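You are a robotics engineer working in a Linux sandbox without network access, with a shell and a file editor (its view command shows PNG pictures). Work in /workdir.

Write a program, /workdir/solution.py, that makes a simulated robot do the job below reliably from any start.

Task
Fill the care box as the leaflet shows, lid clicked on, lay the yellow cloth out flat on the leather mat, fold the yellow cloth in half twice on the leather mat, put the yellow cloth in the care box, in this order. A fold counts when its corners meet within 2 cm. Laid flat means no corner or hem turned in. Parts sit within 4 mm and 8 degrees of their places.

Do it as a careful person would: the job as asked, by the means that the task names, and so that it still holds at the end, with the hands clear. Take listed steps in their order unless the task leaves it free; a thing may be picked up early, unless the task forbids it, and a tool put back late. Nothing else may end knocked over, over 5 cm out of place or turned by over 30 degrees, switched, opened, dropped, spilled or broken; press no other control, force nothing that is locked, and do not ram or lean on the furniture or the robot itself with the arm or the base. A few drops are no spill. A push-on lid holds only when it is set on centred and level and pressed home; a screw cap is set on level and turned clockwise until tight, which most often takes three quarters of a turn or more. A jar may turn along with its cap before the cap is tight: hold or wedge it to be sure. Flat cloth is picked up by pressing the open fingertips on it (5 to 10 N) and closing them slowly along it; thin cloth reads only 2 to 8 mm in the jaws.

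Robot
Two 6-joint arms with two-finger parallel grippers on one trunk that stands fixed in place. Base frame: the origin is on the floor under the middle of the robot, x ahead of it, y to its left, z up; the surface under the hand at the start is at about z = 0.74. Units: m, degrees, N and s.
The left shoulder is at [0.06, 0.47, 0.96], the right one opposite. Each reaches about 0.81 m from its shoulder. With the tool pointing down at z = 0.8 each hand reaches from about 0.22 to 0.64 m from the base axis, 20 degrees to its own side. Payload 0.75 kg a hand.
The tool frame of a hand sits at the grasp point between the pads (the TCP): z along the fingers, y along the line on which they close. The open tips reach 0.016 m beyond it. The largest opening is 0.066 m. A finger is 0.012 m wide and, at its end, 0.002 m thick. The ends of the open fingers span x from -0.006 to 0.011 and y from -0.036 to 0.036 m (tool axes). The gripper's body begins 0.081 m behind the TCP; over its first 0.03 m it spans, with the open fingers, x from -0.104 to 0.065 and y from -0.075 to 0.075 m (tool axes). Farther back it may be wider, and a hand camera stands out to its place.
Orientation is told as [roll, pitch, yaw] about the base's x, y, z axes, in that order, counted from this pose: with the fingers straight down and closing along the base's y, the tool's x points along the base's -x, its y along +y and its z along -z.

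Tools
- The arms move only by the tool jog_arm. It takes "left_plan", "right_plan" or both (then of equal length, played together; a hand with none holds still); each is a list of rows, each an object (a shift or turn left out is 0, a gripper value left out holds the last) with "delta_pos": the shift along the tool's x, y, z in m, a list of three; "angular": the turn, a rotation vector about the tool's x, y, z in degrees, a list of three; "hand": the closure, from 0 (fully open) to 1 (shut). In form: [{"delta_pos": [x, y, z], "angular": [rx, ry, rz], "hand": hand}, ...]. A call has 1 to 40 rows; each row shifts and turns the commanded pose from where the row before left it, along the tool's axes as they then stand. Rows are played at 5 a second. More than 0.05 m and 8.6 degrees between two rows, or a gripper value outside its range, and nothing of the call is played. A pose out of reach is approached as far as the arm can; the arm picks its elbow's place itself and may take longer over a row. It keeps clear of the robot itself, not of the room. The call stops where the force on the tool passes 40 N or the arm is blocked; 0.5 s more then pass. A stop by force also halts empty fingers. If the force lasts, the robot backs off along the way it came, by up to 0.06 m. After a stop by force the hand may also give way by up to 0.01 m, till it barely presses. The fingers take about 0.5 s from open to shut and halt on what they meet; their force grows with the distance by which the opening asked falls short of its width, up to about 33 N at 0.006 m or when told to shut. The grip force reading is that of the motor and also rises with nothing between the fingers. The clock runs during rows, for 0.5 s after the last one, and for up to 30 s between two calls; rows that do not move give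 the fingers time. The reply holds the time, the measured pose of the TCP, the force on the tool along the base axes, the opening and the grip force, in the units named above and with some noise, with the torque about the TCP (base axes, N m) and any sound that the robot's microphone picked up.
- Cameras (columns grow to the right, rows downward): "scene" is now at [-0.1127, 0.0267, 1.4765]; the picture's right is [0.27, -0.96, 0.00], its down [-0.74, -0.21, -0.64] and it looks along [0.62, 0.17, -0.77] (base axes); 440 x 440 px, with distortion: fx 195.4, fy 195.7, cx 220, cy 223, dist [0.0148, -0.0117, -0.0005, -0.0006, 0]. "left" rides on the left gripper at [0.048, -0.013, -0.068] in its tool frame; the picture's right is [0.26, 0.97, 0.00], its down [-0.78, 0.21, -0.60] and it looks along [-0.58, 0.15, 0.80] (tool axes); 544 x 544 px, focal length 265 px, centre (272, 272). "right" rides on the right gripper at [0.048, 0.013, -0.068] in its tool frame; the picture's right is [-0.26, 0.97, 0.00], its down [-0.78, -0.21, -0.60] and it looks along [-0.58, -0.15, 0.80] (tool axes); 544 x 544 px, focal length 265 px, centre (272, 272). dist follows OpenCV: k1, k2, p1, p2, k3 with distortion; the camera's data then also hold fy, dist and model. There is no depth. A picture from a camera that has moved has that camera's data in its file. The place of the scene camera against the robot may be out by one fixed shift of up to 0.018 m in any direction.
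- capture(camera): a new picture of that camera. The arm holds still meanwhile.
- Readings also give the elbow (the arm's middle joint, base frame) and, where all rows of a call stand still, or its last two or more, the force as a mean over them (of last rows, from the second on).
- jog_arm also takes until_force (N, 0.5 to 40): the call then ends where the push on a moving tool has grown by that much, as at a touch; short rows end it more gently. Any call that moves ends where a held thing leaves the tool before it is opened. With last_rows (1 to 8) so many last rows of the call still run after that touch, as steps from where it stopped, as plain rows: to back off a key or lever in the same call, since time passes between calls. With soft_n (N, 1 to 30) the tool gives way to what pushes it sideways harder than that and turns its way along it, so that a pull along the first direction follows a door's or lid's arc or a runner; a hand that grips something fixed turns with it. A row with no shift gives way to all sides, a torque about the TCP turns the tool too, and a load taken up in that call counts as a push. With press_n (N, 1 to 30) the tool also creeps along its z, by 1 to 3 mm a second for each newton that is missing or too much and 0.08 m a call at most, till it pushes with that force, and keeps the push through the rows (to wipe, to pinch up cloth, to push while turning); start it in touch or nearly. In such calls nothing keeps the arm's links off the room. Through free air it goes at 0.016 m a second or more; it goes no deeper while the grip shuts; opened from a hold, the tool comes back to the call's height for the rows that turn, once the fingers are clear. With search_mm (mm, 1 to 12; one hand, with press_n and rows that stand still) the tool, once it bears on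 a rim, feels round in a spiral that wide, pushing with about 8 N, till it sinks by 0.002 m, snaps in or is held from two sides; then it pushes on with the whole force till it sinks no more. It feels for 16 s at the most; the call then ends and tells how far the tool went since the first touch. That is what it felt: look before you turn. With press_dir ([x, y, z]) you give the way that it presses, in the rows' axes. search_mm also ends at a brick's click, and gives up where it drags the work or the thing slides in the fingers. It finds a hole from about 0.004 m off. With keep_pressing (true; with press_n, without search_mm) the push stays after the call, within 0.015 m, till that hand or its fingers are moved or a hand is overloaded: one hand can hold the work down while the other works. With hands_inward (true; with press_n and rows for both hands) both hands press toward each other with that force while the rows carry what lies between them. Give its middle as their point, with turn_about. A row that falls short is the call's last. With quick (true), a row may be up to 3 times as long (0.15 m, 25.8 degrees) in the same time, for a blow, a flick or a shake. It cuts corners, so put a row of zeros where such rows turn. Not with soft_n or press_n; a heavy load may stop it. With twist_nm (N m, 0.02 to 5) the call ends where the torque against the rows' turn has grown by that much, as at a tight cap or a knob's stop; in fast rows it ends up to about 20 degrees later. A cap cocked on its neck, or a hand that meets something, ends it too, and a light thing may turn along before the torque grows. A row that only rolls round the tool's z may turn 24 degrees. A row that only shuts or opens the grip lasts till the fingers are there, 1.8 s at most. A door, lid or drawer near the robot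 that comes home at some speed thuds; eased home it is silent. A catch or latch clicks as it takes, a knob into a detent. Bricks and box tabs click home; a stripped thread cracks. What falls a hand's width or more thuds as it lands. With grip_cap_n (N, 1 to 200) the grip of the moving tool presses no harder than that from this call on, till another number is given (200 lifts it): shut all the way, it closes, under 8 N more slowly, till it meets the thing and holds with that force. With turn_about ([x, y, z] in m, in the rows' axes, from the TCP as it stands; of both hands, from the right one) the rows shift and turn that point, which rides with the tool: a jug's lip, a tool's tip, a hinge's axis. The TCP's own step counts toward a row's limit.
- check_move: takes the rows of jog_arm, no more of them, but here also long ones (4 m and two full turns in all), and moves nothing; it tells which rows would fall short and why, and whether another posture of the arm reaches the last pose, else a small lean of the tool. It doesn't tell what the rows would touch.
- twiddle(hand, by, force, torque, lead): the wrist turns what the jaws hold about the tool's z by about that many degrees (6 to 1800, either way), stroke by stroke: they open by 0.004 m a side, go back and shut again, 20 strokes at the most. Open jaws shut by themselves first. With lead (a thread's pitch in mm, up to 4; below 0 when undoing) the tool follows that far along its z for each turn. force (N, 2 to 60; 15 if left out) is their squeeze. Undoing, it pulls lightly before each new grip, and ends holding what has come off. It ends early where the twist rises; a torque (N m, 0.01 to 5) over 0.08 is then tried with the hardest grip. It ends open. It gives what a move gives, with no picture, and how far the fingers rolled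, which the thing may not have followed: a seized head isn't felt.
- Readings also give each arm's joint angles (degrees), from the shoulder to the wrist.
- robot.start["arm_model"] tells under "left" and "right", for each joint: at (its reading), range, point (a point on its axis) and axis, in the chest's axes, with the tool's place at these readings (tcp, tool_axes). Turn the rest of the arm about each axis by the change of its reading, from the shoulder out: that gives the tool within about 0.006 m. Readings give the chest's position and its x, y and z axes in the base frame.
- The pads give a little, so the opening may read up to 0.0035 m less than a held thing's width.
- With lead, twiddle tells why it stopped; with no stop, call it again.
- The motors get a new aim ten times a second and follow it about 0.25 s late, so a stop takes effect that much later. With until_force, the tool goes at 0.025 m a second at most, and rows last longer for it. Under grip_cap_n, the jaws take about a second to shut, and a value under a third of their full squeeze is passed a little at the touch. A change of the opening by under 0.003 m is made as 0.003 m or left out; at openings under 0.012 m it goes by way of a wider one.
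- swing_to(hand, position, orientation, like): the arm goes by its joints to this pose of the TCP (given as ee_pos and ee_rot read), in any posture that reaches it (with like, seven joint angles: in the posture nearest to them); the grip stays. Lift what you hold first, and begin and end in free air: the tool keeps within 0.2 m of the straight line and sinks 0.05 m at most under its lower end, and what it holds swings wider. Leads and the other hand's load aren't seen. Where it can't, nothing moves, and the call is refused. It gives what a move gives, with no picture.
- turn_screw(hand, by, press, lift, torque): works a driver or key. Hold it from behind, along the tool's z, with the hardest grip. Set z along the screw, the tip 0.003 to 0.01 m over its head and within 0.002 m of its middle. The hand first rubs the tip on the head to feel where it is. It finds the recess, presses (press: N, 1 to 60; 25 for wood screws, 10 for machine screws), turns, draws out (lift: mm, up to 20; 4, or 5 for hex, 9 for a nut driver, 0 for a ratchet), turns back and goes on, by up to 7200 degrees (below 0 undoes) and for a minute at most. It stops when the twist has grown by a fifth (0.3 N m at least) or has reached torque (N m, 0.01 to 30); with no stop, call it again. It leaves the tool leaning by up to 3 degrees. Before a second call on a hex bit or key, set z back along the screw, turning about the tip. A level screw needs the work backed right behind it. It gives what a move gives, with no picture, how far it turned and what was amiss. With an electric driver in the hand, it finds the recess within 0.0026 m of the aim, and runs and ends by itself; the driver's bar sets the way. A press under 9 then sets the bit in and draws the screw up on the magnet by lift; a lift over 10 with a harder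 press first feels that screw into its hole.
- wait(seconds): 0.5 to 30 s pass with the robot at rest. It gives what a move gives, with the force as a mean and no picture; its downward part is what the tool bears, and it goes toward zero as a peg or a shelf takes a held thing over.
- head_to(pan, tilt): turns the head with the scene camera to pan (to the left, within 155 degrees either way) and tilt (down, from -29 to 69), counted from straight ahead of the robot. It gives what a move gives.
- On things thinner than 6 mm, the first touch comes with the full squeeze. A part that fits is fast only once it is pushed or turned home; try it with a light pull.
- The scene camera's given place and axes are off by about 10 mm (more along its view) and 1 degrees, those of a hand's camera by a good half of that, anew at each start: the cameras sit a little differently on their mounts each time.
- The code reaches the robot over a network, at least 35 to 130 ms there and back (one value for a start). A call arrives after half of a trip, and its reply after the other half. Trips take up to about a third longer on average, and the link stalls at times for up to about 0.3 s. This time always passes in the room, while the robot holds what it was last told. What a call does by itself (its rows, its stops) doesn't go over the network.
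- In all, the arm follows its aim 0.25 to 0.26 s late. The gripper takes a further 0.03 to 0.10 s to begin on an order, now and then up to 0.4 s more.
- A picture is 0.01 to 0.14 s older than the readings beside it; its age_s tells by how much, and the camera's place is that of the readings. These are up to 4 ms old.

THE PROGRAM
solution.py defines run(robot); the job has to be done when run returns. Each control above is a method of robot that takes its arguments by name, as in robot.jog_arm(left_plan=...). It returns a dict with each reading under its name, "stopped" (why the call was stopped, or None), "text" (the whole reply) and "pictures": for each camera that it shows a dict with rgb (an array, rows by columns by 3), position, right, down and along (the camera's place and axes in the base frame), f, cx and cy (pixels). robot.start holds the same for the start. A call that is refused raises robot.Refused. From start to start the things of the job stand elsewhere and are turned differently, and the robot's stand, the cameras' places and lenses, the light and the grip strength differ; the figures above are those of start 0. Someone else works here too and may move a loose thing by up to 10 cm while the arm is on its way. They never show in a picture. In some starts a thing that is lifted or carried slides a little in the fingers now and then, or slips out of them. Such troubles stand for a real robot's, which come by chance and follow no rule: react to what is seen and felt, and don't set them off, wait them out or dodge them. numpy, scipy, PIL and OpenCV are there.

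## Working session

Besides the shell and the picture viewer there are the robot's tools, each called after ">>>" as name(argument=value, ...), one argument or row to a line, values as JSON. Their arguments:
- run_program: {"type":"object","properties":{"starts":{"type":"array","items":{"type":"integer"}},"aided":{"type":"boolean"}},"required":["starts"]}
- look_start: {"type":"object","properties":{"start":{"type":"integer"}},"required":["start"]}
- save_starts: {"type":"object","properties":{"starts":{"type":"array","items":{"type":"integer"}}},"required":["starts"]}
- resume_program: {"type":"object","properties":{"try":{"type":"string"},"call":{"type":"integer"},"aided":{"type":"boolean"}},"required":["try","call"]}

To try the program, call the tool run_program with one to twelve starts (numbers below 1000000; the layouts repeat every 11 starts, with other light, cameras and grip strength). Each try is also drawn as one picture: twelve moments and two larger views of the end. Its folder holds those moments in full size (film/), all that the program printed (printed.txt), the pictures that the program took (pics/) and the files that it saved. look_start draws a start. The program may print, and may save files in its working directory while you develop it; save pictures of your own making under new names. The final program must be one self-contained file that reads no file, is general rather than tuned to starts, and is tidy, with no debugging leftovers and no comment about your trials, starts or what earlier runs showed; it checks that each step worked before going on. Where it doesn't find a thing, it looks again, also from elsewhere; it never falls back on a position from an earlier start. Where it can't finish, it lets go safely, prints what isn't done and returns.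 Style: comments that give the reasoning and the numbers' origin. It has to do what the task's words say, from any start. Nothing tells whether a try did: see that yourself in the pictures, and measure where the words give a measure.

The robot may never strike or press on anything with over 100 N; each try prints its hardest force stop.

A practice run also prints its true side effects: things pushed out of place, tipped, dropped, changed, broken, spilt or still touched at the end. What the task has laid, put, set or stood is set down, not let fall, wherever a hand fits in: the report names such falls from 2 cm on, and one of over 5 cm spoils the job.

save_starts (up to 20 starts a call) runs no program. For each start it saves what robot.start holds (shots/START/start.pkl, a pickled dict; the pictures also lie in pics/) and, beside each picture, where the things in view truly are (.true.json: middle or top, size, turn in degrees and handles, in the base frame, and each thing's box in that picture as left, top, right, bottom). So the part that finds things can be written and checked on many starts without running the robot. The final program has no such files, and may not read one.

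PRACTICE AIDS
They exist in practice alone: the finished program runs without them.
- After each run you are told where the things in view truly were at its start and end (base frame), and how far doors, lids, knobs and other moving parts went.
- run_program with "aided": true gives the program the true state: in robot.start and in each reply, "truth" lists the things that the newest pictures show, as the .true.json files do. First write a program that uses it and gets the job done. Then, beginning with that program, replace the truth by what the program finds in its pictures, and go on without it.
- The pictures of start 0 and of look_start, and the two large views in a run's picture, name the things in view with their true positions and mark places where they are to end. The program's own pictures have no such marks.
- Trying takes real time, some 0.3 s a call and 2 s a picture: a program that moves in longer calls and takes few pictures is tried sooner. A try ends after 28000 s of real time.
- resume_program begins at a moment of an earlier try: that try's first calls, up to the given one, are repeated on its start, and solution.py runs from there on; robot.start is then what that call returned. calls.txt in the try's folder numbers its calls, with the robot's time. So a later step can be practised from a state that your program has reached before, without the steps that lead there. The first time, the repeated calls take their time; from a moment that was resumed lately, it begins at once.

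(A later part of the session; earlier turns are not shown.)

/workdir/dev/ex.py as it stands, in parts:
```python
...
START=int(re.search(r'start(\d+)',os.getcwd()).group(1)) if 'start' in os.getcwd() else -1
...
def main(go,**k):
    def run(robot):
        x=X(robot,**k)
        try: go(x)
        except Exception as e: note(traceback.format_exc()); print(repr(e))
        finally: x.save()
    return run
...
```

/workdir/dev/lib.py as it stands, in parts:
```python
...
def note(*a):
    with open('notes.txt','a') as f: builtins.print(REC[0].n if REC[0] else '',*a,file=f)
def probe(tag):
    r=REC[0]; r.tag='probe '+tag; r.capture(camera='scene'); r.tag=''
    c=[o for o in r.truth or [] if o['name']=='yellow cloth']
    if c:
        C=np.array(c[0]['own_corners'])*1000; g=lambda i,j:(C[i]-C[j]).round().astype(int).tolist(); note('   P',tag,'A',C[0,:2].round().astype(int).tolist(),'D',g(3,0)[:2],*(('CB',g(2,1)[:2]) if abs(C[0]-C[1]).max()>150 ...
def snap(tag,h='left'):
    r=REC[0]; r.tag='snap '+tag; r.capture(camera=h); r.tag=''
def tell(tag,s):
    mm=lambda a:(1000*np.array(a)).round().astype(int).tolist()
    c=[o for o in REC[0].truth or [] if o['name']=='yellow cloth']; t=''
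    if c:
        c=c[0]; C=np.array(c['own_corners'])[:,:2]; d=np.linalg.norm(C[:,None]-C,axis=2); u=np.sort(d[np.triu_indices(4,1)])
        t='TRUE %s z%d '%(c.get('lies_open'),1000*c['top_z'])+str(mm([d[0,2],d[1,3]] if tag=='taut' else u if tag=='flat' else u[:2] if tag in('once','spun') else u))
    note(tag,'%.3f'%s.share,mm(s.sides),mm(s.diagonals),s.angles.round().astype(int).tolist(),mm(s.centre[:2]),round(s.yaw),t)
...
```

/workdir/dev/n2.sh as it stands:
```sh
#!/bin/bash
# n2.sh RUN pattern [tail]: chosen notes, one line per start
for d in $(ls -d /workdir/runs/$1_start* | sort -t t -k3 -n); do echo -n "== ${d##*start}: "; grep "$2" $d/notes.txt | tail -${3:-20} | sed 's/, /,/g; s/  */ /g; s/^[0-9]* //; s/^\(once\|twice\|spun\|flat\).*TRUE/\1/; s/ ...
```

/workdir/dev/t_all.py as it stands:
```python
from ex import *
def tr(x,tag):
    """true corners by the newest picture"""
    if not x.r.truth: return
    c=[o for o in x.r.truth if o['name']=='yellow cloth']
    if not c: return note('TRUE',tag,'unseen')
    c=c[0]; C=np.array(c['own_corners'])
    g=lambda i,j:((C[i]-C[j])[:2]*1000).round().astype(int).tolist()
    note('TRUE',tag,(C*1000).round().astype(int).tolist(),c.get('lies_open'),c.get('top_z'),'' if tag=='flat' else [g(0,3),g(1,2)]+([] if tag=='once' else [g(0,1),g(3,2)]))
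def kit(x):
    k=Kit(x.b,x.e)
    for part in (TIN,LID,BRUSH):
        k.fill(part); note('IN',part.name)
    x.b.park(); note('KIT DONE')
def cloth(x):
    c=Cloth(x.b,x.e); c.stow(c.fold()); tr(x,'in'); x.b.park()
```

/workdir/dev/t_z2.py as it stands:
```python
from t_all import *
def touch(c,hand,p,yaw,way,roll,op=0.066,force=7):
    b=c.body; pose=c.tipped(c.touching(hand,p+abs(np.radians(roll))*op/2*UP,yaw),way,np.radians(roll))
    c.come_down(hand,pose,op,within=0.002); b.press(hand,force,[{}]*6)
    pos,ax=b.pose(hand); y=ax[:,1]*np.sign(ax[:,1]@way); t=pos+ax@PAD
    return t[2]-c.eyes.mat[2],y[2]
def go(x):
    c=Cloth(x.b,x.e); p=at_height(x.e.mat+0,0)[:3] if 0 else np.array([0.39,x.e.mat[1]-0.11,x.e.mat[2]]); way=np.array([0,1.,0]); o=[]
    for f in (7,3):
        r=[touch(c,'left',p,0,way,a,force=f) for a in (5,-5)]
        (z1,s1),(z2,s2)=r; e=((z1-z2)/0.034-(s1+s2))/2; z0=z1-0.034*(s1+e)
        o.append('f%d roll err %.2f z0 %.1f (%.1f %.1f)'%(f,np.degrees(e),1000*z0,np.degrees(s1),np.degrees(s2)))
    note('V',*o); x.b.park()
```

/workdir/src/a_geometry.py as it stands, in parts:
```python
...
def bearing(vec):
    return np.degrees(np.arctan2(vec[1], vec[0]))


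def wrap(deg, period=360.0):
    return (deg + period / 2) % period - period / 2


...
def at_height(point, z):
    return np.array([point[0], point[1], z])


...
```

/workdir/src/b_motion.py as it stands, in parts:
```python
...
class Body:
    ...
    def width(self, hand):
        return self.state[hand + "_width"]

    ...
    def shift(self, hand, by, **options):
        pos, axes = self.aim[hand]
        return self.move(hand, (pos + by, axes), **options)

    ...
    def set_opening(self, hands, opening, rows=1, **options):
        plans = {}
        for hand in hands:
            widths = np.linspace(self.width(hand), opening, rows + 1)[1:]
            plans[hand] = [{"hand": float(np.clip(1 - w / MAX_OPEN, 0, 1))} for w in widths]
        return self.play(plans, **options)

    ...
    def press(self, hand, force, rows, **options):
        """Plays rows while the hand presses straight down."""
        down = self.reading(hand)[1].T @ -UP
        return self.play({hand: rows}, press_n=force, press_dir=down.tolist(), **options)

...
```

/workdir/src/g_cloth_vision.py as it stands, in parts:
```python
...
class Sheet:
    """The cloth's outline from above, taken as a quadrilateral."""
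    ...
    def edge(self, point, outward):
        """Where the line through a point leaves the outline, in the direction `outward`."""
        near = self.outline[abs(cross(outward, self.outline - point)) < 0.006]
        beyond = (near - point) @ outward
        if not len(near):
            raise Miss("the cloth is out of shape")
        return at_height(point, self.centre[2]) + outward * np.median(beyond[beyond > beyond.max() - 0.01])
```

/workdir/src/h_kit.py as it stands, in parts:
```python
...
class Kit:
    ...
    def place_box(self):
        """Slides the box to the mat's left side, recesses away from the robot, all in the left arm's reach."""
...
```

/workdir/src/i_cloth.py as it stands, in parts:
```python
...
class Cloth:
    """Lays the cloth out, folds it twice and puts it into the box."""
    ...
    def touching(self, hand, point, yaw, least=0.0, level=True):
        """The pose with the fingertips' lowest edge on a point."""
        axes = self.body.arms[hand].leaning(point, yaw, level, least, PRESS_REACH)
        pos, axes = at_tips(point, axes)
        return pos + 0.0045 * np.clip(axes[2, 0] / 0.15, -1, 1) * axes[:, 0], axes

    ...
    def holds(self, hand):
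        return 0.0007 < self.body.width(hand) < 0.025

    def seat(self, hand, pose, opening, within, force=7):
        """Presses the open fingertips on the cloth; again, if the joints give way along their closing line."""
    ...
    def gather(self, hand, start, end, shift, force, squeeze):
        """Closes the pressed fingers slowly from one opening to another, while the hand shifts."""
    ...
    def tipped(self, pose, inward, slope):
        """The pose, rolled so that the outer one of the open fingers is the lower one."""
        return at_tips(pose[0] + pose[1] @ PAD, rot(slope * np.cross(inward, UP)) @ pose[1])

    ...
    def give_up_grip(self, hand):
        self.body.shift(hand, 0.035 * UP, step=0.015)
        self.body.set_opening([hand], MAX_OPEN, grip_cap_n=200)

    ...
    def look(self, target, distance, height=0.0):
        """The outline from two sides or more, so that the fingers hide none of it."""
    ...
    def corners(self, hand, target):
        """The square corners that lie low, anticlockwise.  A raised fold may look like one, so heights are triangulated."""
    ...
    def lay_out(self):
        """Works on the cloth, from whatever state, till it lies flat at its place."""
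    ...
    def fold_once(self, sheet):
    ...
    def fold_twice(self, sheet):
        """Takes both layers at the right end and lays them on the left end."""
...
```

```bash
cd /workdir; cat src/b_motion.py; cat src/g_cloth_vision.py
```

```text
# ----------------------------------------------------------------------------
# Arms
# ----------------------------------------------------------------------------
CLEAR_Z = 0.86       # the TCP, and a part that it holds, pass over all that lies about
PARKED = {"left": np.array([0.33, 0.47, 1.08]), "right": np.array([0.33, -0.42, 1.08])}


class Arm:
    """Closed-form model of one arm, and its true pose against the read one.

    The link sizes are those of robot.start["arm_model"].  The true joint angles
    differ from the read ones by an offset each, and the fingers sit a little off
    the TCP; `offsets` holds these nine numbers, which are fitted to pictures.
    """

    UPPER, UPPER_SKEW = np.hypot(0.06, 0.3), np.degrees(np.arctan2(0.06, 0.3))
    FORE, HAND = 0.3, 0.2
    REACH = 0.588        # shoulder to wrist; straight is 0.606, where the arm is limp

    def __init__(self, side, start):
        self.side = side
        self.sign = -1.0 if side == "left" else 1.0      # the arms mirror each other
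        self.shoulder = np.add(start["arm_model"][side]["point"][1], start["chest position"]).round(3)
        self.offsets = np.zeros(9)

    def forward(self, q):
        base = about_z(self.sign * q[0])
        fore = base @ about_y(q[1] + q[2])
        axes = fore @ about_z(self.sign * q[3]) @ about_y(q[4]) @ about_z(self.sign * q[5])
        elbow = self.shoulder + self.UPPER * (base @ about_y(q[1] + self.UPPER_SKEW))[:, 2]
        return elbow + self.FORE * fore[:, 2] + self.HAND * axes[:, 2], axes

    def stretch(self, pos, axes):
        """Distance from the shoulder to the wrist."""
        return norm(pos - self.HAND * axes[:, 2] - self.shoulder)

    def inverse(self, pos, axes):
        """Joint angles with the elbow up and the forearm rolled by less than a quarter turn."""
        wrist = pos - self.HAND * axes[:, 2] - self.shoulder
        a, b = self.UPPER, self.FORE
        bend = np.arccos(np.clip((wrist @ wrist - a * a - b * b) / (2 * a * b), -1, 1))
        upper = np.degrees(np.arctan2(np.hypot(wrist[0], wrist[1]), wrist[2])
                           - np.arctan2(b * np.sin(bend), a + b * np.cos(bend)))
        bend = np.degrees(bend)
        m = (about_z(bearing(wrist)) @ about_y(upper + bend)).T @ axes
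        roll = wrap(bearing(m[:, 2]), 180)
        m = about_z(-roll) @ m
        return np.array([self.sign * bearing(wrist), upper - self.UPPER_SKEW, bend + self.UPPER_SKEW,
                         self.sign * roll, bearing([m[2, 2], m[0, 2]]), self.sign * bearing([m[1, 1], m[1, 0]])])

    def shifted(self, pos, axes, by):
        """The pose after each joint has turned `by` further."""
        q = self.inverse(pos, axes)
        (p0, a0), (p1, a1) = self.forward(q), self.forward(q + by)
        return pos + p1 - p0, a1 @ a0.T @ axes

    def true_pose(self, pos, axes):
        pos, axes = self.shifted(pos, axes, self.offsets[:6])
        return pos + axes @ self.offsets[6:], axes

    def read_pose(self, pos, axes):
        return self.shifted(pos - axes @ self.offsets[6:], axes, -self.offsets[:6])

    def outward(self, pos):
        """Bearing of a place from the shoulder."""
        return bearing(np.asarray(pos)[:2] - self.shoulder[:2])

    def reaches(self, pos, axes):
        """Within reach, with some degrees to spare.  The wrist may be straight only in the arm's plane."""
        q = self.inverse(pos, axes)
        return (0.2 < self.stretch(pos, axes) <= self.REACH and q[1] < 69 and q[4] < 120 and abs(q[5]) < 168
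                and abs(q[3]) < (70 if q[4] > 15 else 3))

    def leaning(self, tip, yaw, level=False, least=0.0, reach=REACH):
        """The most upright tool axes that bring the fingertips to `tip`.

        With `level` the hand leans about its closing line only, so that both
        fingertips are equally high.
        """
        toward = self.outward(tip)
        if level:
            toward = yaw if abs(wrap(yaw - toward)) <= 90 else yaw + 180
        for tilt in np.arange(least, 70, 1.0):
            axes = attitude(yaw, tilt, toward)
            pos = tip - TIP * axes[:, 2]
            if self.stretch(pos, axes) <= reach and self.inverse(pos, axes)[1] < 67:
                break
        return axes


class Body:
    """Moves the hands between true poses.

    jog_arm takes steps from the commanded pose, so that pose is tracked here.
    Each joint's command leads the way it goes by its friction (`lead`, -1 to 1),
    and carries a `trim` for what the readings show to be left over.
    """

    def __init__(self, robot):
        self.robot = robot
        self.state, self.heard, self.short = robot.start, "", False
        self.arms = {h: Arm(h, robot.start) for h in HANDS}
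        self.command, self.aim, self.trim, self.lead, self.angles, self.pressed_at = {}, {}, {}, {}, {}, {}
        for hand in HANDS:
            self.resync(hand)

    def reading(self, hand):
        turn = Rotation.from_euler("xyz", self.state[hand + "_ee_rot"], degrees=True)
        return np.array(self.state[hand + "_ee_pos"]), turn.as_matrix() @ FINGERS_DOWN

    def pose(self, hand):
        return self.arms[hand].true_pose(*self.reading(hand))

    def fingertips(self, hand):
        pos, axes = self.pose(hand)
        return pos + TIP * axes[:, 2]

    def width(self, hand):
        return self.state[hand + "_width"]

    def resync(self, hand):
        """After a stop the command stands where the tool does."""
        self.command[hand] = self.reading(hand)
        self.aim[hand] = self.pose(hand)
        self.angles[hand] = self.arms[hand].inverse(*self.reading(hand))
        self.trim[hand], self.lead[hand], self.pressed_at[hand] = np.zeros(6), np.zeros(6), np.inf

    def line(self, hand, start, goal, step, turn=7.0, count=None):
        """Poses along a straight line; the roll goes the way the wrist can turn."""
        arm, ends = self.arms[hand], []
        for pos, axes in (start, goal):
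            yaw, tilt, toward = attitude_parts(axes)
            out = arm.outward(pos - arm.HAND * axes[:, 2])
            ends.append(np.r_[pos, out + wrap(yaw - out), tilt * heading(toward)[:2]])
        gap = ends[1] - ends[0]
        count = count or int(np.ceil(max(norm(gap[:3]) / step, norm(gap[3:]) / turn, 1)))
        points = [ends[0] + gap * k / count for k in range(1, count + 1)]
        return [(v[:3], attitude(v[3], norm(v[4:]), bearing(v[4:]))) for v in points]

    def rows(self, hand, poses):
        """jog_arm rows for true poses; advances the tracked command."""
        arm, trim, rows = self.arms[hand], self.trim[hand], []
        for pos, axes in poses:
            self.aim[hand] = (pos, axes)
            pos, axes = arm.read_pose(pos, axes)
            angles = arm.inverse(pos, axes) + trim
            self.lead[hand] = np.clip(self.lead[hand] + wrap(angles - self.angles[hand]) / 0.2, -1, 1)
            self.angles[hand] = angles
            # The shoulder's friction and sag grow with the load, so with the reach.
            out = norm((pos - arm.shoulder)[:2])
            friction = np.array([0.08, 0.1 + 1.1 * out, 0.2, 0.15, 0.15, 0.05])
            sag = np.array([0, max(2.4 * out - 0.55, 0), 0, 0, 0, 0])
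            pos, axes = arm.shifted(pos, axes, trim + self.lead[hand] * friction - sag)
            beyond = arm.stretch(pos, axes) - 0.600      # a command out of reach would be lost
            if beyond > 0:
                pos = pos - beyond * unit(pos - arm.HAND * axes[:, 2] - arm.shoulder)
            last_pos, last_axes = self.command[hand]
            shift, turn = last_axes.T @ (pos - last_pos), rot_vec(last_axes.T @ axes)
            shift *= min(1.0, 0.049 / max(norm(shift), 1e-9))         # a row's limits
            turn *= min(1.0, np.radians(8.4) / max(norm(turn), 1e-9))
            self.command[hand] = (last_pos + last_axes @ shift, last_axes @ rot(turn))
            rows.append({"delta_pos": shift.tolist(), "angular": np.degrees(turn).tolist()})
        return rows

    def play(self, plans, **options):
        """Plays rows for one or both hands.  Returns whether they ended early."""
        count = max(len(rows) for rows in plans.values())
        for first in range(0, count, 40):
            size = min(40, count - first)
            call = {h + "_plan": (rows[first:first + size] + [{}] * size)[:size] for h, rows in plans.items()}
            self.state = self.robot.jog_arm(**call, **options)
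            self.heard += self.state.get("heard") or ""
            if self.state["stopped"]:
                break
        # A row that falls short ends the call for both hands, and only the distance left over tells of it.
        # The height is not known while a press has moved the command.
        self.short = any(norm((self.command[hand][0] - self.reading(hand)[0])
                              * [1, 1, "press_n" not in options and self.pressed_at[hand] == np.inf]) > 0.04 for hand in plans)
        if self.short and not self.state["stopped"] and "until_force" not in options: note("SHORT", [(h, (1000 * self.pose(h)[0]).round().tolist(), (1000 * self.aim[h][0]).round().tolist()) for h in plans])
        for hand in plans:
            height = self.pose(hand)[0][2]
            sunk = (height - self.aim[hand][0][2]) * UP
            if self.state["stopped"] or self.short:
                self.resync(hand)
            elif "press_n" in options or height > self.pressed_at[hand] + 0.005:
                # A press moves the command down by itself; how far past the contact shows once the hand has risen.
                self.command[hand] = self.command[hand][0] + sunk, self.command[hand][1]
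                arm, self.pressed_at[hand] = self.arms[hand], np.inf
                if "press_n" in options:
                    self.aim[hand], self.pressed_at[hand] = raised(self.aim[hand], sunk[2]), height
                else:                           # the trim's upward part goes too, or both would grow with every press
                    pos, axes = arm.shifted(*self.aim[hand], self.trim[hand])
                    extra = pos[2] - self.aim[hand][0][2]
                    self.command[hand] = raised(self.command[hand], -extra)
                    self.trim[hand] = wrap(arm.inverse(pos - extra * UP, axes) - arm.inverse(*self.aim[hand]))
                self.angles[hand] = arm.inverse(*arm.read_pose(*self.aim[hand])) + self.trim[hand]
        return self.state["stopped"] or self.short

    def move(self, hand, *way, step=0.04, opening=None, **options):
        """Moves one hand through (position, axes) way points."""
        poses = []
        for pos, axes in way:
            start = poses[-1] if poses else self.aim[hand]
            poses += self.line(hand, start, (np.asarray(pos, float), axes), step)
        rows = self.rows(hand, poses)
        if opening is not None:
            rows[0]["hand"] = 1 - opening / MAX_OPEN
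        return self.play({hand: rows}, **options)

    def shift(self, hand, by, **options):
        pos, axes = self.aim[hand]
        return self.move(hand, (pos + by, axes), **options)

    def move_both(self, *way, step=0.03, **options):
        """Moves both hands in step through {hand: (position, axes)} way points."""
        poses, last = {h: [] for h in HANDS}, dict(self.aim)
        for goal in way:
            goal = {h: (np.asarray(goal[h][0], float), goal[h][1]) for h in HANDS}
            count = max(len(self.line(h, last[h], goal[h], step)) for h in HANDS)
            for hand in HANDS:
                poses[hand] += self.line(hand, last[hand], goal[hand], step, count=count)
            last = goal
        return self.play({h: self.rows(h, poses[h]) for h in HANDS}, **options)

    def settle(self, *hands, within=0.0015, tries=4):
        """Trims the command until the hands are read at their aims."""
        for _ in range(tries):
            plans = {}
            for hand in hands:
                arm, (pos, axes), (now, now_axes) = self.arms[hand], self.aim[hand], self.pose(hand)
                if norm(pos - now) > within or norm(rot_vec(axes @ now_axes.T)) > 7 * within:
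                    miss = wrap(arm.inverse(pos, axes) - arm.inverse(now, now_axes))
                    self.trim[hand] = np.clip(self.trim[hand] + 0.8 * miss, -4, 4)
                    plans[hand] = self.rows(hand, [self.aim[hand]])
            if not plans:
                return
            self.play(plans)

    def set_opening(self, hands, opening, rows=1, **options):
        plans = {}
        for hand in hands:
            widths = np.linspace(self.width(hand), opening, rows + 1)[1:]
            plans[hand] = [{"hand": float(np.clip(1 - w / MAX_OPEN, 0, 1))} for w in widths]
        return self.play(plans, **options)

    def shut(self, hand, force):
        """Closes the fingers and returns the width of what they meet."""
        self.play({hand: [{"hand": 1.0}]}, grip_cap_n=force)
        self.play({hand: [{}]})
        return self.width(hand)

    def press(self, hand, force, rows, **options):
        """Plays rows while the hand presses straight down."""
        down = self.reading(hand)[1].T @ -UP
        return self.play({hand: rows}, press_n=force, press_dir=down.tolist(), **options)

    def lower(self, hand, pose, above=0.004, within=0.001):
        """Comes down to a pose, squaring up the hand a little above it."""
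        stopped = self.move(hand, raised(pose, above), step=0.02)
        self.settle(hand, within=within)
        return stopped or self.move(hand, pose, step=0.006)

    def back_off(self, *hands):
        """Lets go without flinging anything, and rises clear."""
        for hand in hands:
            self.set_opening([hand], min(self.width(hand) + 0.014, MAX_OPEN))
        apart = at_height(self.aim["left"][0] - self.aim["right"][0], 0)
        if norm(apart) < 0.25:                  # side by side, they would block each other's way up
            self.move_both({hand: (self.aim[hand][0] - 0.06 * self.arms[hand].sign * unit(apart) + 0.02 * UP, self.aim[hand][1])
                            for hand in HANDS})
        for hand in hands:
            if self.aim[hand][0][2] < CLEAR_Z - 0.01:
                self.move(hand, (at_height(self.aim[hand][0], CLEAR_Z), self.aim[hand][1]), step=0.02)
        self.set_opening(hands, MAX_OPEN, grip_cap_n=200)

    def travel(self, hand, pos, axes, **options):
        """Goes to a pose by way of a height that clears everything on the table."""
        (now, now_axes), way = self.aim[hand], []
        if norm((pos - now)[:2]) > 0.03 or norm(rot_vec(now_axes.T @ axes)) > 0.3:
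            if now[2] < CLEAR_Z - 0.01:
                way.append((at_height(now, CLEAR_Z), now_axes))
            if pos[2] < CLEAR_Z - 0.01:
                way.append((at_height(pos, CLEAR_Z), axes))
        return self.move(hand, *way, (pos, axes), **options)

    def park(self, *hands):
        """Takes the hands out of the scene camera's view of the table."""
        for attempt in range(3):
            plans = {}
            for hand in hands or HANDS:
                (now, axes), goal = self.aim[hand], (PARKED[hand], attitude(0))
                if norm(now - goal[0]) > 0.03:
                    above = at_height(now, max(now[2], CLEAR_Z + 0.04)), axes
                    if attempt:                 # it is stuck at the edge of its room: first back to the middle of it
                        out = self.arms[hand].outward(now)
                        inside = np.clip(norm((now - self.arms[hand].shoulder)[:2]), 0.35, 0.5) * heading(out)
                        inside = at_height(self.arms[hand].shoulder + inside, above[0][2])
                        above = np.maximum(inside, [0.3, -1, 0]), attitude(out)
                    plans[hand] = self.rows(hand, self.line(hand, self.aim[hand], above, 0.04)
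                                            + self.line(hand, above, goal, 0.045))
            if not plans or not self.play(plans):
                return


# ----------------------------------------------------------------------------
# Seeing the cloth
# ----------------------------------------------------------------------------
CLOTH_SIDE = 0.298
CORNER_WAYS = np.array([[-1, -1, 0], [1, -1, 0], [1, 1, 0], [-1, 1, 0]])     # near right, far right, far left, near left


class Corner:
    """A tip of the cloth's outline, the directions of its two hems, anticlockwise, and whether it is sharp and square."""

    def __init__(self, tip, hems, z, square):
        self.tip, self.hems, self.square = at_height(tip, z), [at_height(hem, 0) for hem in hems], square


def outlines(mask, area):
    """The outlines of a mask's patches, anticlockwise, a point to the millimetre."""
    found = []
    for contour in cv2.findContours(np.uint8(mask > 0.5), cv2.RETR_EXTERNAL, cv2.CHAIN_APPROX_NONE)[0]:
        if cv2.contourArea(contour) * area.cell ** 2 > 0.03 ** 2:
            cols, rows = contour[::-1, 0].T
            points = ndimage.gaussian_filter1d(area.place(rows, cols), 1.0, axis=0, mode="wrap")
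            run = np.r_[0, np.cumsum(np.linalg.norm(np.diff(points, axis=0), axis=1))]
            along = np.arange(0, run[-1], 0.001)
            points = np.stack([np.interp(along, run, points[:, i]) for i in (0, 1)], 1)
            found.append(points if cv2.contourArea(np.float32(points), oriented=True) > 0 else points[::-1])
    return found


def cross(a, b):
    return a[..., 0] * b[..., 1] - a[..., 1] * b[..., 0]


def inner_angles(points, arm):
    """The angle at each point of an outline, between the points `arm` millimetres before and after it."""
    ahead, behind = np.roll(points, -arm, 0) - points, np.roll(points, arm, 0) - points
    return np.degrees(np.arctan2(cross(ahead, behind), (ahead * behind).sum(1))) % 360


def seen_corners(view, area, z):
    """The tips of the cloth's outline."""
    corners = []
    hidden = view.flatten(view.mask("dark") * (1 - view.mask("cloth")) - 1, area, z) > -0.5
    hidden = cv2.dilate(cv2.morphologyEx(np.uint8(hidden), cv2.MORPH_OPEN, np.ones((7, 7))), np.ones((7, 7)))
    for points in outlines(view.flatten(view.mask("cloth"), area, z), area):
        seen = area.look_up(hidden, points) == 0
        angle = inner_angles(points, 14)
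        for i in np.flatnonzero((angle == ndimage.minimum_filter1d(angle, 21, mode="wrap")) & (angle < 155)):
            if not seen[np.arange(i - 16, i + 17) % len(points)].all():
                continue
            lines, lengths = [], []
            for way in (1, -1):
                side = points[(i + way * np.arange(3, 40)) % len(points)]
                middle = side[:20].mean(0)
                along = np.linalg.svd(side[:20] - middle)[2][0]
                along *= np.sign(along @ (middle - points[i]))
                astray = abs(cross(along, side - middle)) > 0.001 + 0.00012 * np.arange(len(side))
                lengths.append(0.003 + 0.001 * np.argmax(np.r_[astray, True]))
                lines.append((middle, along))
            (p, a), (q, b) = lines
            between = np.degrees(np.arctan2(cross(a, b), a @ b))
            tip = p + a * cross(q - p, b) / (cross(a, b) or 1.0)
            if min(lengths) > 0.018 and 55 < between < 120 and norm(tip - points[i]) < 0.004:
                corners.append(Corner(tip, [a, b], z, True))
            else:
                corners.append(Corner(points[i], [heading(bearing(a + b) + turn) for turn in (-40, 40)], z, False))
    return corners


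class Sheet:
    """The cloth's outline from above, taken as a quadrilateral."""

    def __init__(self, views, area, z):
        weights = [cv2.erode(view.shows(area, z), np.ones((9, 9))) for view in views]
        mask = sum(w * view.flatten(view.mask("cloth"), area, z) for w, view in zip(weights, views))
        patches = outlines(cv2.GaussianBlur(mask / (sum(weights) + 1e-6), (0, 0), 1.0), area)
        if not patches:
            raise Miss("the cloth is not to be seen")
        flat = np.float32(max(patches, key=len))
        self.outline = np.c_[flat, np.full(len(flat), z)]
        self.hidden = (area.look_up(cv2.erode(sum(weights), np.ones((7, 7))), flat) < 0.5).any()
        moments = cv2.moments(flat * 1000)
        self.share = moments["m00"] / (1000 * CLOTH_SIDE) ** 2          # of the whole cloth's area
        self.centre = np.array([moments["m10"] / moments["m00"] / 1000, moments["m01"] / moments["m00"] / 1000, z])
        self.yaw = wrap(cv2.minAreaRect(flat * 1000)[2], 90)
        self.ahead, self.left = heading(self.yaw), heading(self.yaw + 90)
        farthest = (self.outline @ about_z(self.yaw) @ CORNER_WAYS.T).argmax(0)
        self.corners, self.angles = self.outline[farthest], inner_angles(flat, 25)[farthest]
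        self.sides = np.linalg.norm(np.roll(self.corners, -1, 0) - self.corners, axis=1)
        self.diagonals = np.linalg.norm(self.corners[:2] - self.corners[2:], axis=1)

    def is_rectangle(self, depth, width, within):
        return (abs(self.sides - [depth, width, depth, width]).max() < within
                and abs(self.diagonals - np.hypot(depth, width)).max() < 1.2 * within)

    def edge(self, point, outward):
        """Where the line through a point leaves the outline, in the direction `outward`."""
        near = self.outline[abs(cross(outward, self.outline - point)) < 0.006]
        beyond = (near - point) @ outward
        if not len(near):
            raise Miss("the cloth is out of shape")
        return at_height(point, self.centre[2]) + outward * np.median(beyond[beyond > beyond.max() - 0.01])
```

```bash
cd /workdir; dev/n2.sh 162 'V ' ; cat dev/q3.py; cat dev/q2.py; sed -n 1,40p dev/ex.py | cut -c1-260; cat dev/t_y1.py
```

```text
== 0: V f7 roll err -0.28 z0 0.7 (5.1 -4.8) f3 roll err -0.16 z0 0.8 (4.9 -5.0)|
== 1: V f7 roll err -0.17 z0 0.0 (4.9 -5.2) f3 roll err -0.13 z0 -0.1 (4.9 -4.5)|
== 5: V f7 roll err 0.20 z0 1.1 (4.9 -4.9) f3 roll err 0.14 z0 1.1 (4.2 -4.8)|
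== 9: V f7 roll err 0.17 z0 1.2 (5.4 -4.6) f3 roll err -0.31 z0 1.1 (5.3 -5.1)|
== 10: V f7 roll err 0.04 z0 -0.5 (4.9 -5.3) f3 roll err -0.32 z0 -0.4 (4.6 -4.5)|
== 12: V f7 roll err -0.48 z0 -0.3 (4.8 -4.8) f3 roll err -0.41 z0 -0.0 (5.1 -4.7)|
== 16: V f7 roll err 0.46 z0 0.9 (5.0 -4.9) f3 roll err 0.47 z0 1.1 (4.7 -4.5)|
== 22: V f7 roll err -0.38 z0 -0.6 (4.9 -4.7) f3 roll err -0.63 z0 -0.6 (5.1 -5.2)|
== 25: V f7 roll err 0.81 z0 3.2 (4.5 -4.4) f3 roll err 0.73 z0 3.4 (5.2 -4.9)|
== 26: V f7 roll err 0.10 z0 0.6 (5.0 -4.9) f3 roll err 0.22 z0 0.6 (4.6 -5.5)|
== 31: V f7 roll err -0.07 z0 1.1 (4.7 -4.9) f3 roll err -0.13 z0 1.3 (5.0 -4.9)|
import sys; sys.path.insert(0,'/workdir/dev')
from lib import *
def row(n):
    st=int(n.split('_')[1]); n=n.replace('_','_start'); d,V=views(n); tags=[p['tag'] for p in d['pics']]
    arms,_=setup(d); a=arms['left']; a.offsets=d['cal']['off']['left']
    i=tags.index('probe shut'); k=d['pics'][i]['n']
    L=[l for l in d['log'] if l['h']=='left' and l['n']<k]
    j=max(q for q,l in enumerate(L) if l['o'].get('grip_cap_n')==200 and 'press_n' in l['o'] and l['rows']>5)
    m=d['cal']['mat']; true=lambda p:(p-m[:3])@about_z(m[3])+[0.455,0.195+0.05*(st%11==8),0.742]
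    C=np.array(T(d['pics'][tags.index('probe once')]['truth'],'yellow cloth')['own_corners']); 
    left=unit(at_height(C[0]-C[1],0)); ahead=np.cross(left,UP)
    o=n.replace('start','').ljust(7)
    for pose,w in ((L[j]['before'],0.05),(L[j]['read'],0)):
        pos,ax=a.true_pose(*pose); t=pos+ax@PAD; y=ax[:,1]*np.sign(ax[:,1]@left)
        t=true(t); yaw,tilt,to=attitude_parts(ax)
        o+=' | x %5.1f y %5.1f z %4.1f roll %4.1f pitch %4.1f yaw %5.1f'%(1000*(t-C[1])@ahead,1000*(t-C[1])@left,1000*(t[2]-0.742),np.degrees(y[2]),np.degrees(ax[2,0]),wrap(yaw-bearing(ahead)-m[3]))
    print(o,'| CB',(1000*(C[2]-C[1])).round()[:2],'zB',round(1000*C[1,2]),'top',round(1000*T(d['pics'][tags.index('probe once')]['truth'],'yellow cloth')['top_z']))
for g in sys.argv[1:]:
    for n in g.split(','): row(n)
    print()
import sys; sys.path.insert(0,'/workdir/dev')
from lib import *
ims=[];lab=[];N=300
for n in sys.argv[1].split(','):
    n=n.replace('_','_start'); d,V=views(n); tags=[p['tag'] for p in d['pics']]
    for t in sys.argv[2].split(','):
        if 'snap '+t not in tags: continue
        p=d['pics'][tags.index('snap '+t)]; v=V(tags.index('snap '+t)); arms,_=setup(d); a=arms['left']; a.offsets=d['cal']['off']['left']
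        pos,ax=a.true_pose(*rd(p['state'],'left')); c=v.project(np.array([pos+TIP*ax[:,2]]))[0].astype(int); s=int(0.33*p['f'])
        im=p['rgb'][max(c[1]-int(1.6*s),0):c[1]+int(0.4*s),c[0]-s:c[0]+s][...,::-1].astype(np.float32)/255
        g=im[...,1]; m=np.percentile(g,85); im=(np.clip(im/m*0.85,0,1)**1.8*255).astype(np.uint8)
        ims.append(cv2.resize(im,(N,N),interpolation=cv2.INTER_CUBIC)); lab.append(n.replace('start','')+' %.1f'%(1000*p['state']['left_width']))
mont(ims,'/workdir/dev/m.png',cols=int(sys.argv[3]),size=(N,N),labels=lab)
"""dev harness: Body+Eyes with logging, and state kept for resume_program"""
import sys; sys.path.insert(0,'/workdir/dev')
from lib import *
import lib,os,re,traceback
START=int(re.search(r'start(\d+)',os.getcwd()).group(1)) if 'start' in os.getcwd() else -1
class Rec:
    def __init__(s,robot): s.r=robot; s.start=robot.start; s.Refused=robot.Refused; s.pics=[]; s.state=robot.start; s.truth=None; s.tag=''; s.n=0; s.last={}
    def capture(s,camera):
        r=s.r.capture(camera=camera); s.n+=1; pic=r['pictures'][camera]; pic['cam']=camera; pic['tag']=s.tag or ' '.join(f.name for f in traceback.extract_stack()[-5:-2] if f.name not in('go','run','shoot'))[-22:]; pic['n']=s.n
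        pic['state']={k:v for k,v in s.state.items() if k not in('pictures','truth','text')}
        pic['truth']=s.truth=r.get('truth'); s.pics.append(pic); return r
    def __getattr__(s,k):
        f=getattr(s.r,k)
        def g(**a):
            s.n+=1; s.state=f(**a)
            if s.state.get('stopped') and 'until_force' not in a and 'search_mm' not in a: note('STOP',s.n,s.state['stopped'].split(';')[0][8:90])
            odd=[l for l in s.state.get('text','').split('\n') if l and not l.startswith(('left','right','chest','head','time','heard','stopped','stops so far'))and 'stops so far' not in l]
            if odd and not s.state.get('stopped'): note('TEXT',odd,[k for k in s.state if not k.startswith(('left','right','chest','head','t','pic','stopped'))])
            if s.state.get('heard'): note('HEARD',s.n,s.state['heard'])
            return s.state
        return g
def calstate(e): return dict(off={h:e.body.arms[h].offsets for h in HANDS},cams={n:(c.error,c.grey,getattr(c,'mount',None)) for n,c in e.cameras.items()},fingers={n:c.fingers for n,c in e.cameras.items()},mat=e.mat,box=e.box)
def restore(c,arms,cams):
    for h in HANDS: arms[h].offsets=c['off'][h]
    for n,(a,b,m) in c['cams'].items(): cams[n].error=a; cams[n].grey=b; cams[n].mount=m
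    for n,f in c.get('fingers',{}).items(): cams[n].fingers=f
class LBody(Body):
    def play(s,plans,**o):
        before={h:s.reading(h) for h in plans}; cmd={h:s.command[h] for h in plans}
        r=Body.play(s,plans,**o)
        s.__dict__.setdefault('log',[]).extend(dict(h=h,n=s.robot.n,cmd=cmd[h],before=before[h],read=s.reading(h),o=o,stop=r,rows=len(plans[h])) for h in plans)
        return r
    def settle(s,*hands,**k):
        n=s.robot.n; m0=[s.aim[h][0]-s.pose(h)[0] for h in hands]; Body.settle(s,*hands,**k)
        s.__dict__.setdefault('slog',[]).extend((h,s.robot.n-n,m,s.aim[h][0]-s.pose(h)[0],k) for h,m in zip(hands,m0))
class X:
    def __init__(s,robot,survey=False):
        s0=pickle.load(open('/workdir/shots/0/start.pkl','rb'))
        if len(robot.start.get('pictures',{}))<3:
            st=dict(robot.start)
from t_all import *
def lowpose(c,edge,inward,thick,opening,gap):
    yaw = wrap(bearing(inward) + 90, 180)
    pos, axes = c.touching("left", at_height(edge, c.z + thick / 2) + (opening / 2 - gap) * inward, yaw)
    turned = rot(thick / opening * np.cross(inward, UP)) @ axes
    return pos + TIP * (axes - turned)[:, 2], turned
def close(c,w0,w1,inward,force=7,n=7,k=0.6):
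    b=c.body; pos,axes=b.aim['left']
    rows=b.rows('left',[(pos+t*k*(w0-w1)*inward,axes) for t in np.linspace(0,1,n+1)[1:]])
    for row,w in zip(rows,np.linspace(w0,w1,n+1)[1:]): row['hand']=1-w/MAX_OPEN
    return b.press('left',force,rows+[{}],grip_cap_n=200)
def trial(x,c,side,v):
    b=c.body; s=c.look(c.middle,0.34,0.001); inward=s.left*(1 if side=='R' else -1)
    edge=s.edge(s.corners[1 if side=='R' else 2]-v.get('at',0.07)*s.ahead,-inward)
    op=v.get('op',0.05)
    if v.get('pre'):
        c.seat('left',lowpose(c,edge,inward,0.0,0.044,-0.007),0.044,0.0013,7)
        close(c,0.044,0.044-v['pre'],inward,n=4,k=0.5); b.shift('left',0.02*UP,step=0.01); snap('pre')
    pose=lowpose(c,edge,inward,v.get('th',0.0035),op,v.get('gap',0.005))
    c.seat('left',pose,op,0.0013,v.get('f',7))
    if close(c,op,0,inward,v.get('f',7)) or b.width('left')>0.006: b.press('left',7,[{'hand':1.0},{},{}],grip_cap_n=200)
    snap('shut'); o=T(x.r.truth,'yellow cloth'); C=np.array(o['own_corners'])*1000; i,j=(1,2) if side=='R' else (0,3)
    note('TR',side,v,'w %.1f'%(1000*b.width('left')),'top',round(1000*o['top_z']),'z',C[[i,j],2].round().tolist(),'gap',(C[j]-C[i])[:2].round().tolist(),'far',C[1-i,:2].round().tolist())
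    b.set_opening(['left'],0.01,1,grip_cap_n=200); close(c,0.01,op,inward,5,n=5,k=0.5); b.shift('left',0.03*UP,step=0.012); b.set_opening(['left'],MAX_OPEN)
V=[dict(th=0.005),dict(pre=0.016,gap=-0.003,th=0.002),dict(op=0.06),dict(pre=0.016),dict(th=0.002),dict(f=3),dict(op=0.042),dict()]
def go(x):
    c=Cloth(x.b,x.e); i=[0,1,2,5,6,8,9,16].index(START)
    for k in range(4): trial(x,c,'RL'[k%2],V[(i+[0,3,5,6][k])%8])
```

```bash
cd /workdir; cat > dev/t_z3.py <<'E'
from t_all import *
from t_z2 import touch
def vtouch(c):
    p=np.array([0.385,c.eyes.mat[1]-0.115,c.eyes.mat[2]]); way=np.array([0,1.,0])
    (z1,s1),(z2,s2)=[touch(c,'left',p,0,way,a) for a in (5,-5)]
    e=((z1-z2)/0.034-(s1+s2))/2; z0=z1-0.034*(s1+e); c.body.shift('left',0.04*UP,step=0.015)
    note('V e %.2f z0 %.1f'%(np.degrees(e),1000*z0)); return e,z0
def undo(c,left):
    b=c.body
    b.set_opening(['left'],0.012,1,grip_cap_n=200); b.press('left',5,[{}]*2)
    pos,axes=b.aim['left']; ws=np.linspace(0.012,0.05,6)[1:]
    rows=b.rows('left',[(pos-0.5*(w-0.012)*left,axes) for w in ws])
    for row,w in zip(rows,ws): row['hand']=float(1-w/MAX_OPEN)
    b.press('left',5,rows+[{}]); c.give_up_grip('left')
ST=[0.0015,0.0029,0.0022,0.0036]
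def go(x):
    c=Cloth(x.b,x.e); i=[0,1,5,9,12,16,22,23,25,26,29,31].index(START); b=x.b
    Kit(x.b,x.e).place_box()
    e,z0=vtouch(c)
    c.draw_out=None
    Cloth.is_flat=lambda self,s: s.share>0.88
    s=c.lay_out()
    Sheet.is_rectangle=lambda *a:True
    try: s=c.fold_once(s)
    except Miss as m: note(m); s=c.look(c.middle,0.34,0.001)
    def plough(edge,inward,step,op=0.05):
        pose = c.touching("left", at_height(edge, c.z + step / 2+z0) + (op / 2 - 0.005) * inward, wrap(bearing(inward) + 90, 180))
        c.seat("left", c.tipped(pose, inward, step / op-e), op, 0.0013, 7)
        pos,ax=b.pose('left'); y=ax[:,1]*np.sign(ax[:,1]@inward); t=(pos+ax@PAD)[2]-x.e.mat[2]-z0
        c.gather("left", op, 0.0, 0.6 * op * inward, 7, 200)
        note('TR %.1f'%(1000*step),'true %.1f outer %.1f inner %.1f'%(1000*op*(y[2]+e),1000*(t-0.026*(y[2]+e)),1000*(t+0.026*(y[2]+e))),'w %.1f'%(1000*b.width('left')))
        return c.holds('left')
    order=[[1,0,3,2],[2,3,0,1],[0,2,3,1],[3,1,0,2]][i%4]
    for k in order[:3]:
        if not 0.42<s.share<0.56: return
        plough(s.edge(s.corners[1]-0.07*s.ahead,-s.left),s.left,ST[k]); snap('try'); undo(c,s.left); probe('back')
        s=c.look(c.middle,0.34,0.001); tell('once',s)
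    c.plough=lambda edge,inward,step,op: plough(edge,inward,ST[order[3]]+step-0.0035)
    c.fold_twice(s)
E
cat > solution.py <<'E'
import sys; sys.path.insert(0,'/workdir/dev')
from t_z3 import *
run=main(go)
E
python3 -c "import solution"; ls dev/cal
```

```text
0.pkl
1.pkl
10.pkl
11.pkl
12.pkl
15.pkl
16.pkl
2.pkl
22.pkl
23.pkl
24.pkl
25.pkl
26.pkl
27.pkl
28.pkl
29.pkl
3.pkl
30.pkl
31.pkl
32.pkl
33.pkl
4.pkl
5.pkl
6.pkl
7.pkl
8.pkl
9.pkl
```

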